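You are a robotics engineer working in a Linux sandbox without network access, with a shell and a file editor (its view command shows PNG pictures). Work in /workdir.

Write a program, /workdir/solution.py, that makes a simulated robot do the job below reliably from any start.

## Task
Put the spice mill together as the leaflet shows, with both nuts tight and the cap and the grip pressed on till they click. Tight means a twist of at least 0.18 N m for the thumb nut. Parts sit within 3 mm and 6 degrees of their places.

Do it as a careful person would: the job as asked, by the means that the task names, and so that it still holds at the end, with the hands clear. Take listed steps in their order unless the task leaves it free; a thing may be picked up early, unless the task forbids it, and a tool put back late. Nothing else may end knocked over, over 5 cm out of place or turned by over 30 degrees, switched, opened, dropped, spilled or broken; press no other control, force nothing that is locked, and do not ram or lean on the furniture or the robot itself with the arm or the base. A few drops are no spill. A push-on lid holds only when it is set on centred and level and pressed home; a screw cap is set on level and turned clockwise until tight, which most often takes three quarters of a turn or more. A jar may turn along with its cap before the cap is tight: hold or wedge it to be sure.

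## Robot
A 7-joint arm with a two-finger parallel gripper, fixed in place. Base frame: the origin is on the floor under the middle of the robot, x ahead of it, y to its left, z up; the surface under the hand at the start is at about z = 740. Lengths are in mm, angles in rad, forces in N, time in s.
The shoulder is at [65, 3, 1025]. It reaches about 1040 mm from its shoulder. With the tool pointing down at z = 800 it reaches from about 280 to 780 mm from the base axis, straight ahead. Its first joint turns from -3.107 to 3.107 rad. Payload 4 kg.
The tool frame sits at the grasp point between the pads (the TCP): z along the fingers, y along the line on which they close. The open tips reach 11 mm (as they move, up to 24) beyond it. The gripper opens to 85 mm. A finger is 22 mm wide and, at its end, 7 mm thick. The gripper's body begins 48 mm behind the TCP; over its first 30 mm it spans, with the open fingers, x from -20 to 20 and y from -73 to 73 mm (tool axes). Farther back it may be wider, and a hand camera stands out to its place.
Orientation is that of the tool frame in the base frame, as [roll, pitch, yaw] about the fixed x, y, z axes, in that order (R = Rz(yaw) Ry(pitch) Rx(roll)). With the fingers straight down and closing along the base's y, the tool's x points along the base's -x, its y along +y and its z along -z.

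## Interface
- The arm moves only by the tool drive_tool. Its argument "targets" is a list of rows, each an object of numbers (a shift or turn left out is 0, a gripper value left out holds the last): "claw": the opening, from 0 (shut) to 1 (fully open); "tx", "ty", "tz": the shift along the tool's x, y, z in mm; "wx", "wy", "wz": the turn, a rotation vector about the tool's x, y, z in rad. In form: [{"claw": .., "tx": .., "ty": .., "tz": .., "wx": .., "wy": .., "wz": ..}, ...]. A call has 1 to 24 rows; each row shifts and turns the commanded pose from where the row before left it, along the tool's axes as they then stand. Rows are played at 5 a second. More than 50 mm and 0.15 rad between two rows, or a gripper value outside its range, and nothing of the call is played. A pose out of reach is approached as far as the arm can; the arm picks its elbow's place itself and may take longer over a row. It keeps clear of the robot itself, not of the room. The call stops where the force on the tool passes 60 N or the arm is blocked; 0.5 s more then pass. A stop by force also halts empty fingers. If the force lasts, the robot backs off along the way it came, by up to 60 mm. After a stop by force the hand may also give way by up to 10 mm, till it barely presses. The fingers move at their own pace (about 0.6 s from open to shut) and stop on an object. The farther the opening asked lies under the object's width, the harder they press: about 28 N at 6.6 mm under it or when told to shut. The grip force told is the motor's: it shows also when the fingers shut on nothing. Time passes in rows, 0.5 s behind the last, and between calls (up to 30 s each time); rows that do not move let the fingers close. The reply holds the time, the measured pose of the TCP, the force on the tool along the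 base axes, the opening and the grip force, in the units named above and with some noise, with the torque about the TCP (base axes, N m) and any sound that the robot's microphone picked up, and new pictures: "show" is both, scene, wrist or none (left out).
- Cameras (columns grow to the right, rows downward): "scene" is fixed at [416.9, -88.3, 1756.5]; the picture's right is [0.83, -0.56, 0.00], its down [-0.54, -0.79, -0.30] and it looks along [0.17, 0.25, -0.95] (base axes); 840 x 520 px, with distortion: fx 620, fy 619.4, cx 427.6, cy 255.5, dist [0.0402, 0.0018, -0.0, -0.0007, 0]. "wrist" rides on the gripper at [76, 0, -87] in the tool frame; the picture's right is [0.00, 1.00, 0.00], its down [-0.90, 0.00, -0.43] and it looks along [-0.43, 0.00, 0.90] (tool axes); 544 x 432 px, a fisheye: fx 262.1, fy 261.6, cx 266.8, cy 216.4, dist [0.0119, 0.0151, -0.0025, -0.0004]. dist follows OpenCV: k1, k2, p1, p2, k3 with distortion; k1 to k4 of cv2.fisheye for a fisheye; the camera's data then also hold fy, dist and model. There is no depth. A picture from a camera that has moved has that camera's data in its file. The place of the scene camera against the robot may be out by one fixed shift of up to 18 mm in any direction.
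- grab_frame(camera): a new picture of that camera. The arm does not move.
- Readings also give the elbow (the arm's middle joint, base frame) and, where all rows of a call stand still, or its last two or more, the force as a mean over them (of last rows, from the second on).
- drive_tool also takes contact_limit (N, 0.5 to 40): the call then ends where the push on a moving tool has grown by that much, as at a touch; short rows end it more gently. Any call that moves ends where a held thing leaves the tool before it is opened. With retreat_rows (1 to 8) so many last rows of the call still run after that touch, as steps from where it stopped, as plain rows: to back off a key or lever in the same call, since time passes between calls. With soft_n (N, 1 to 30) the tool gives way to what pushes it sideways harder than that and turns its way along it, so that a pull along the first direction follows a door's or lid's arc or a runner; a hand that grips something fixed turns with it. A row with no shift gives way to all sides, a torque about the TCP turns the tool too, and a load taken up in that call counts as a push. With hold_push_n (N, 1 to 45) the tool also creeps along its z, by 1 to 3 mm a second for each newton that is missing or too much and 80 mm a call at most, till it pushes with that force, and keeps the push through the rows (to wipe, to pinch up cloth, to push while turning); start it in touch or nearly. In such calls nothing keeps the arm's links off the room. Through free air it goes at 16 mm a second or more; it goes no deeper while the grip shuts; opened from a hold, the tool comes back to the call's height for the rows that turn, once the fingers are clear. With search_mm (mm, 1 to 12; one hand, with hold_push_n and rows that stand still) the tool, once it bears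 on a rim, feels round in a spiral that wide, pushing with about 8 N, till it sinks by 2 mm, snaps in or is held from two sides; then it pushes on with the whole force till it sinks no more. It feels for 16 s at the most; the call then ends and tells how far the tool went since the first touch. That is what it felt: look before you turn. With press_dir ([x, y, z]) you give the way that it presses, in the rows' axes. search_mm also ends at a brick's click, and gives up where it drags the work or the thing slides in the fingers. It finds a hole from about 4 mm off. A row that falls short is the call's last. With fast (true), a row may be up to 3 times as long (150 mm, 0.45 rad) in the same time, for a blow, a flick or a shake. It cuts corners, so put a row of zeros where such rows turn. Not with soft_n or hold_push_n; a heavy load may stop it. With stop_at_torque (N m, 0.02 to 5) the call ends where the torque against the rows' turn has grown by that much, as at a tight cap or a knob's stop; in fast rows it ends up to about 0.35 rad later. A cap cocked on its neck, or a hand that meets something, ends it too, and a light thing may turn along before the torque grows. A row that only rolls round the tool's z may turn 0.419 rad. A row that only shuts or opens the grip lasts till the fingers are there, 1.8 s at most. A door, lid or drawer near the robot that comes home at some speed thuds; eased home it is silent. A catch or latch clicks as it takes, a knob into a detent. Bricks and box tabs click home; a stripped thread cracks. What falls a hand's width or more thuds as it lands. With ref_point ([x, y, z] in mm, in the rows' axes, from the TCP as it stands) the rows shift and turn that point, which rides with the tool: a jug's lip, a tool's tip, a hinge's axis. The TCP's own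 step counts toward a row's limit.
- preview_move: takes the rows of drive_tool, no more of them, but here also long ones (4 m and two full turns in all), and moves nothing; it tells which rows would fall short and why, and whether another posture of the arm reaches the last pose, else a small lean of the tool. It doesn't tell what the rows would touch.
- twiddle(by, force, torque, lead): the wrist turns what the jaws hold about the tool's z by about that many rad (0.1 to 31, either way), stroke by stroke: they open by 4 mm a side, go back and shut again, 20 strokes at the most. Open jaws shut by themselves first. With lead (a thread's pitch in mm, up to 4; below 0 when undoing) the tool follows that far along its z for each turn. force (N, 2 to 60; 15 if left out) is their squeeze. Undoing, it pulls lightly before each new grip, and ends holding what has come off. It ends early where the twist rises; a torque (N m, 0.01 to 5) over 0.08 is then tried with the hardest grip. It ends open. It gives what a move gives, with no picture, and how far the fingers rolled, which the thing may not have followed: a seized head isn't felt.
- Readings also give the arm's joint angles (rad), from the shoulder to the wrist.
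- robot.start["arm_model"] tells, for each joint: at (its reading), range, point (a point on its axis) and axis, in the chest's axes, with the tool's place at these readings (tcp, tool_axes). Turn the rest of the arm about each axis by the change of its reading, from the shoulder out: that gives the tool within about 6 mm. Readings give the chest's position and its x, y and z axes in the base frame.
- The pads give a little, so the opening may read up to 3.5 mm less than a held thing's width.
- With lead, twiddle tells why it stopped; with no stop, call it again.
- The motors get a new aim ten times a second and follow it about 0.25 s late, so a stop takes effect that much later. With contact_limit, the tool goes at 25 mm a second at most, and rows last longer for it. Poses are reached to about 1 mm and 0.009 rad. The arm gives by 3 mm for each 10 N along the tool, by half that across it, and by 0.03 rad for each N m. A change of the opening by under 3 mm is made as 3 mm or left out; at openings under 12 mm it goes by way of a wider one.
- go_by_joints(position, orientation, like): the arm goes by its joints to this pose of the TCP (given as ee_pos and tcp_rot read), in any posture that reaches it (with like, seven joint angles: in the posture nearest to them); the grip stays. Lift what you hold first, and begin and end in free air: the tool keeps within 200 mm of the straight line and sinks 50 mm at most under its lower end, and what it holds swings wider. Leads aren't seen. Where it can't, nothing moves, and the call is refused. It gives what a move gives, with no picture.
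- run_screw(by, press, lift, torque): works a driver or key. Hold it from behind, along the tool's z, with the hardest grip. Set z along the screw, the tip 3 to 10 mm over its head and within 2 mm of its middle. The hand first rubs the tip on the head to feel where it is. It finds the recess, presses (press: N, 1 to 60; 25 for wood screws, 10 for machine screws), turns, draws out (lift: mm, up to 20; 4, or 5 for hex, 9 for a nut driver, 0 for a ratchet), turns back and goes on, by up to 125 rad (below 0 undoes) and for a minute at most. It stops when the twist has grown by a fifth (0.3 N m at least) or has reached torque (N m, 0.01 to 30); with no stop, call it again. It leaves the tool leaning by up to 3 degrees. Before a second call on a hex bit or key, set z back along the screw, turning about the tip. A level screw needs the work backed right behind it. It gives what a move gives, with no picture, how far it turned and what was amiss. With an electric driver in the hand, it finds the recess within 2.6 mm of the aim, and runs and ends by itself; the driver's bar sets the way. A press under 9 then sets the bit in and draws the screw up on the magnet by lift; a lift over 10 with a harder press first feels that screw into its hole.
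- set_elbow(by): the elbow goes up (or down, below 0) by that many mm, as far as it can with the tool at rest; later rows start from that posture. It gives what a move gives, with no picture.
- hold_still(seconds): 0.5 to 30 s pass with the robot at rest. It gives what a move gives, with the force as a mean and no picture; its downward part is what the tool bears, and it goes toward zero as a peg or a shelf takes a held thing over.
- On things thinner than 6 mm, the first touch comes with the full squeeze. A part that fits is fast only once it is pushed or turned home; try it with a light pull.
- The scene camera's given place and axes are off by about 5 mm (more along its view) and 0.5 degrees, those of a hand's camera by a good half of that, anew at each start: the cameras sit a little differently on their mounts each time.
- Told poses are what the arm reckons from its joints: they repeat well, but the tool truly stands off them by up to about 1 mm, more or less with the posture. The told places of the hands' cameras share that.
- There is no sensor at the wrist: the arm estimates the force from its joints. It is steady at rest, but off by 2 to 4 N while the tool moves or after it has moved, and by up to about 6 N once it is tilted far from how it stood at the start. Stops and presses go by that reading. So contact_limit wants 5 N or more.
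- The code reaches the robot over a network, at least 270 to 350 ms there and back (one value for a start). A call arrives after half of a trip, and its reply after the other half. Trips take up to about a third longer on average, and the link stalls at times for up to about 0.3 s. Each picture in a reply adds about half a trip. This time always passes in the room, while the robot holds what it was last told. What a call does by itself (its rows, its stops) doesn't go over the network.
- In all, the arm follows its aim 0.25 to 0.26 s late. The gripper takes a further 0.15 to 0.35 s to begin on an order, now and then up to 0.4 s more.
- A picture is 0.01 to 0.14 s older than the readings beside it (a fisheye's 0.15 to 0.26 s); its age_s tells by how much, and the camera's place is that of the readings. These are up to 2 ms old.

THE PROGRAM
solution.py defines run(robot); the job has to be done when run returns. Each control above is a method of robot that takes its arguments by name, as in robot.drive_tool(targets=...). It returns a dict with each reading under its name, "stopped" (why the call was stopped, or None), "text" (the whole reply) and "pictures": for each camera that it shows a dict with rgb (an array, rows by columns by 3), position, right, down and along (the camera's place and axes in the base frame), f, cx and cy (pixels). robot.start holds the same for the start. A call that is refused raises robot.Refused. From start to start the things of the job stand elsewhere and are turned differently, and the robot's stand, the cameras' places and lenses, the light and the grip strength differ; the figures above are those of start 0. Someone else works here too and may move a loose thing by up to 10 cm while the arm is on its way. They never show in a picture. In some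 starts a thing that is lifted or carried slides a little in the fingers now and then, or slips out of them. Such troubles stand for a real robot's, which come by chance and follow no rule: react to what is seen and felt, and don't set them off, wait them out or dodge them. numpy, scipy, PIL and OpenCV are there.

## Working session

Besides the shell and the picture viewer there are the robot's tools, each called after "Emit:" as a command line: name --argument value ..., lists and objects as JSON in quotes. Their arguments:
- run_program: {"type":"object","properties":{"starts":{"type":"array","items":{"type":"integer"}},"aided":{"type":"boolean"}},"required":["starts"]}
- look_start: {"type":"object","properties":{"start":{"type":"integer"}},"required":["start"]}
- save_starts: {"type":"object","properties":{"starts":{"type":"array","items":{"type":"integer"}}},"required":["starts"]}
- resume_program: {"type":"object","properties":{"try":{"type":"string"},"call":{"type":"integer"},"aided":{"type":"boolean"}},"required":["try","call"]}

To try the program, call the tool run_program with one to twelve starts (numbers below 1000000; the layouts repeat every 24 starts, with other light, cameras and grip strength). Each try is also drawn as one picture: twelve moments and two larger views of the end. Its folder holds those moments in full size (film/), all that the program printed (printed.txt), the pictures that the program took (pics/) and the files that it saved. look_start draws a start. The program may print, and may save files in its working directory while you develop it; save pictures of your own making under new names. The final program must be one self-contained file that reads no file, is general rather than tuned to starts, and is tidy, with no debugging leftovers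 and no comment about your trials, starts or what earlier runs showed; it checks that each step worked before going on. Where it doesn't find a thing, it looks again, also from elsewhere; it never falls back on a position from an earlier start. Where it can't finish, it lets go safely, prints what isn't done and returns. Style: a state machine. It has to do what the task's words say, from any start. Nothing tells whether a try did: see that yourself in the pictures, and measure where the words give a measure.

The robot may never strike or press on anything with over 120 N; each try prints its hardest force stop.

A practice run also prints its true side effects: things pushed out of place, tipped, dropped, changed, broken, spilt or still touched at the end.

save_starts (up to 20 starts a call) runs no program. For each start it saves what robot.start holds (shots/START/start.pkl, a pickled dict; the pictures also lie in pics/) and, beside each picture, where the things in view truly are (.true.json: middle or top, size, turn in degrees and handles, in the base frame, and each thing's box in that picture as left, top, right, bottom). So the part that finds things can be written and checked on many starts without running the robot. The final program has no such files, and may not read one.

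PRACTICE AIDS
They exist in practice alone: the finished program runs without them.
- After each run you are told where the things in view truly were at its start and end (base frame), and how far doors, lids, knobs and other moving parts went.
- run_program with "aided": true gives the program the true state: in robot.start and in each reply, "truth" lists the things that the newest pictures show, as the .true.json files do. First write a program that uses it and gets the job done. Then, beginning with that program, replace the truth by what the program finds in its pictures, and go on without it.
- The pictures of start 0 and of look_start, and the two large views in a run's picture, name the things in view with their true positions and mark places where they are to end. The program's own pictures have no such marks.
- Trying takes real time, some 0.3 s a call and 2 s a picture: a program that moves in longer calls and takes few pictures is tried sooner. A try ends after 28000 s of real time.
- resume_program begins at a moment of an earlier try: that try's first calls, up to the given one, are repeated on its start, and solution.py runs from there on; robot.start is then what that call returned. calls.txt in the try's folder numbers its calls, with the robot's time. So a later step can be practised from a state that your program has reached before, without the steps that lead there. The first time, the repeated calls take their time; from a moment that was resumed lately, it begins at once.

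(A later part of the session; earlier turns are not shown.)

View /workdir/runs/048_start339/film.png

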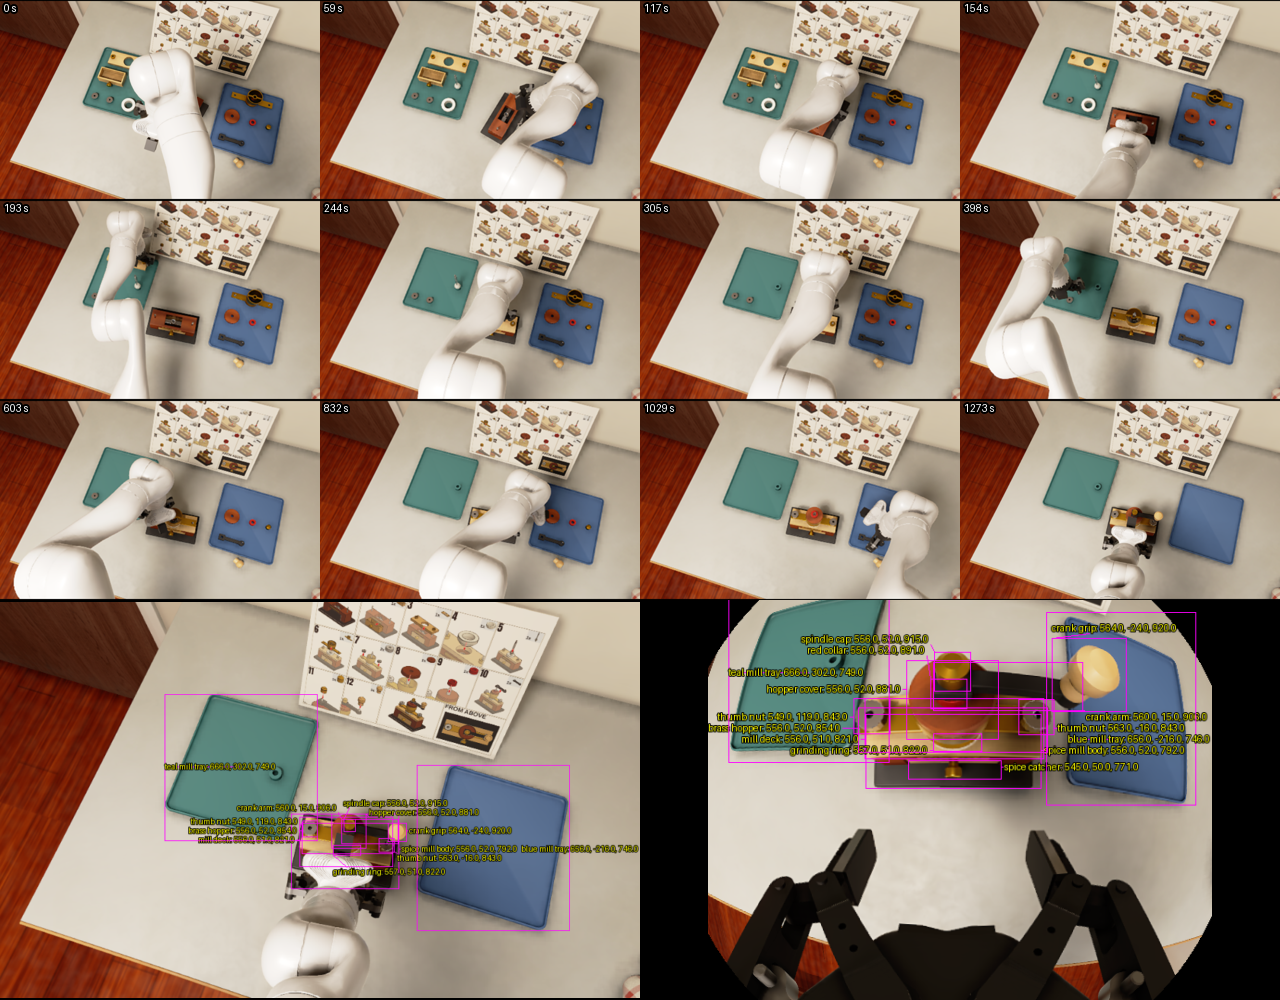

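View /workdir/runs/048_start341/film.png

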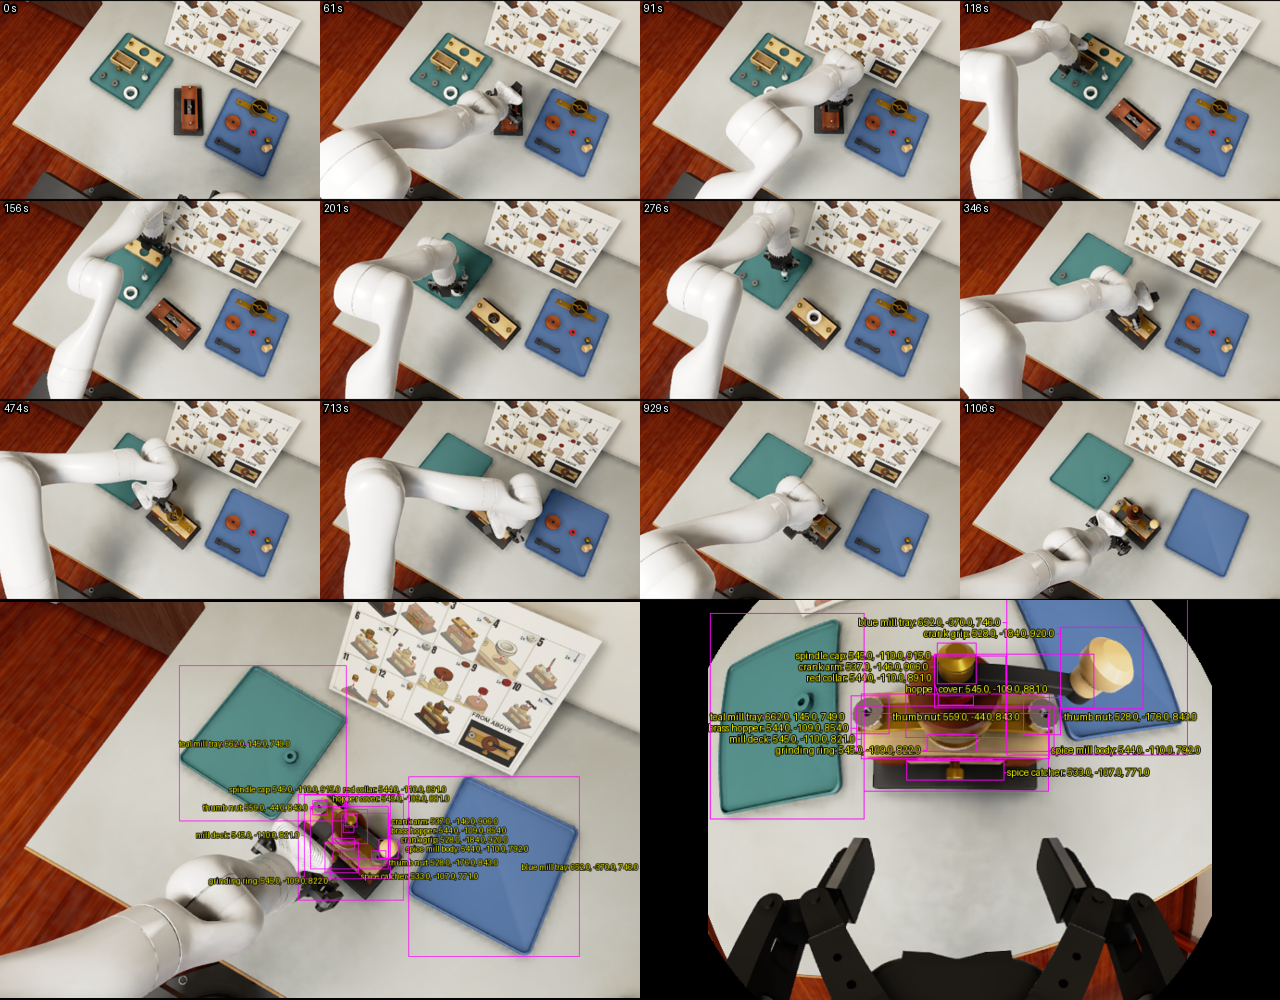

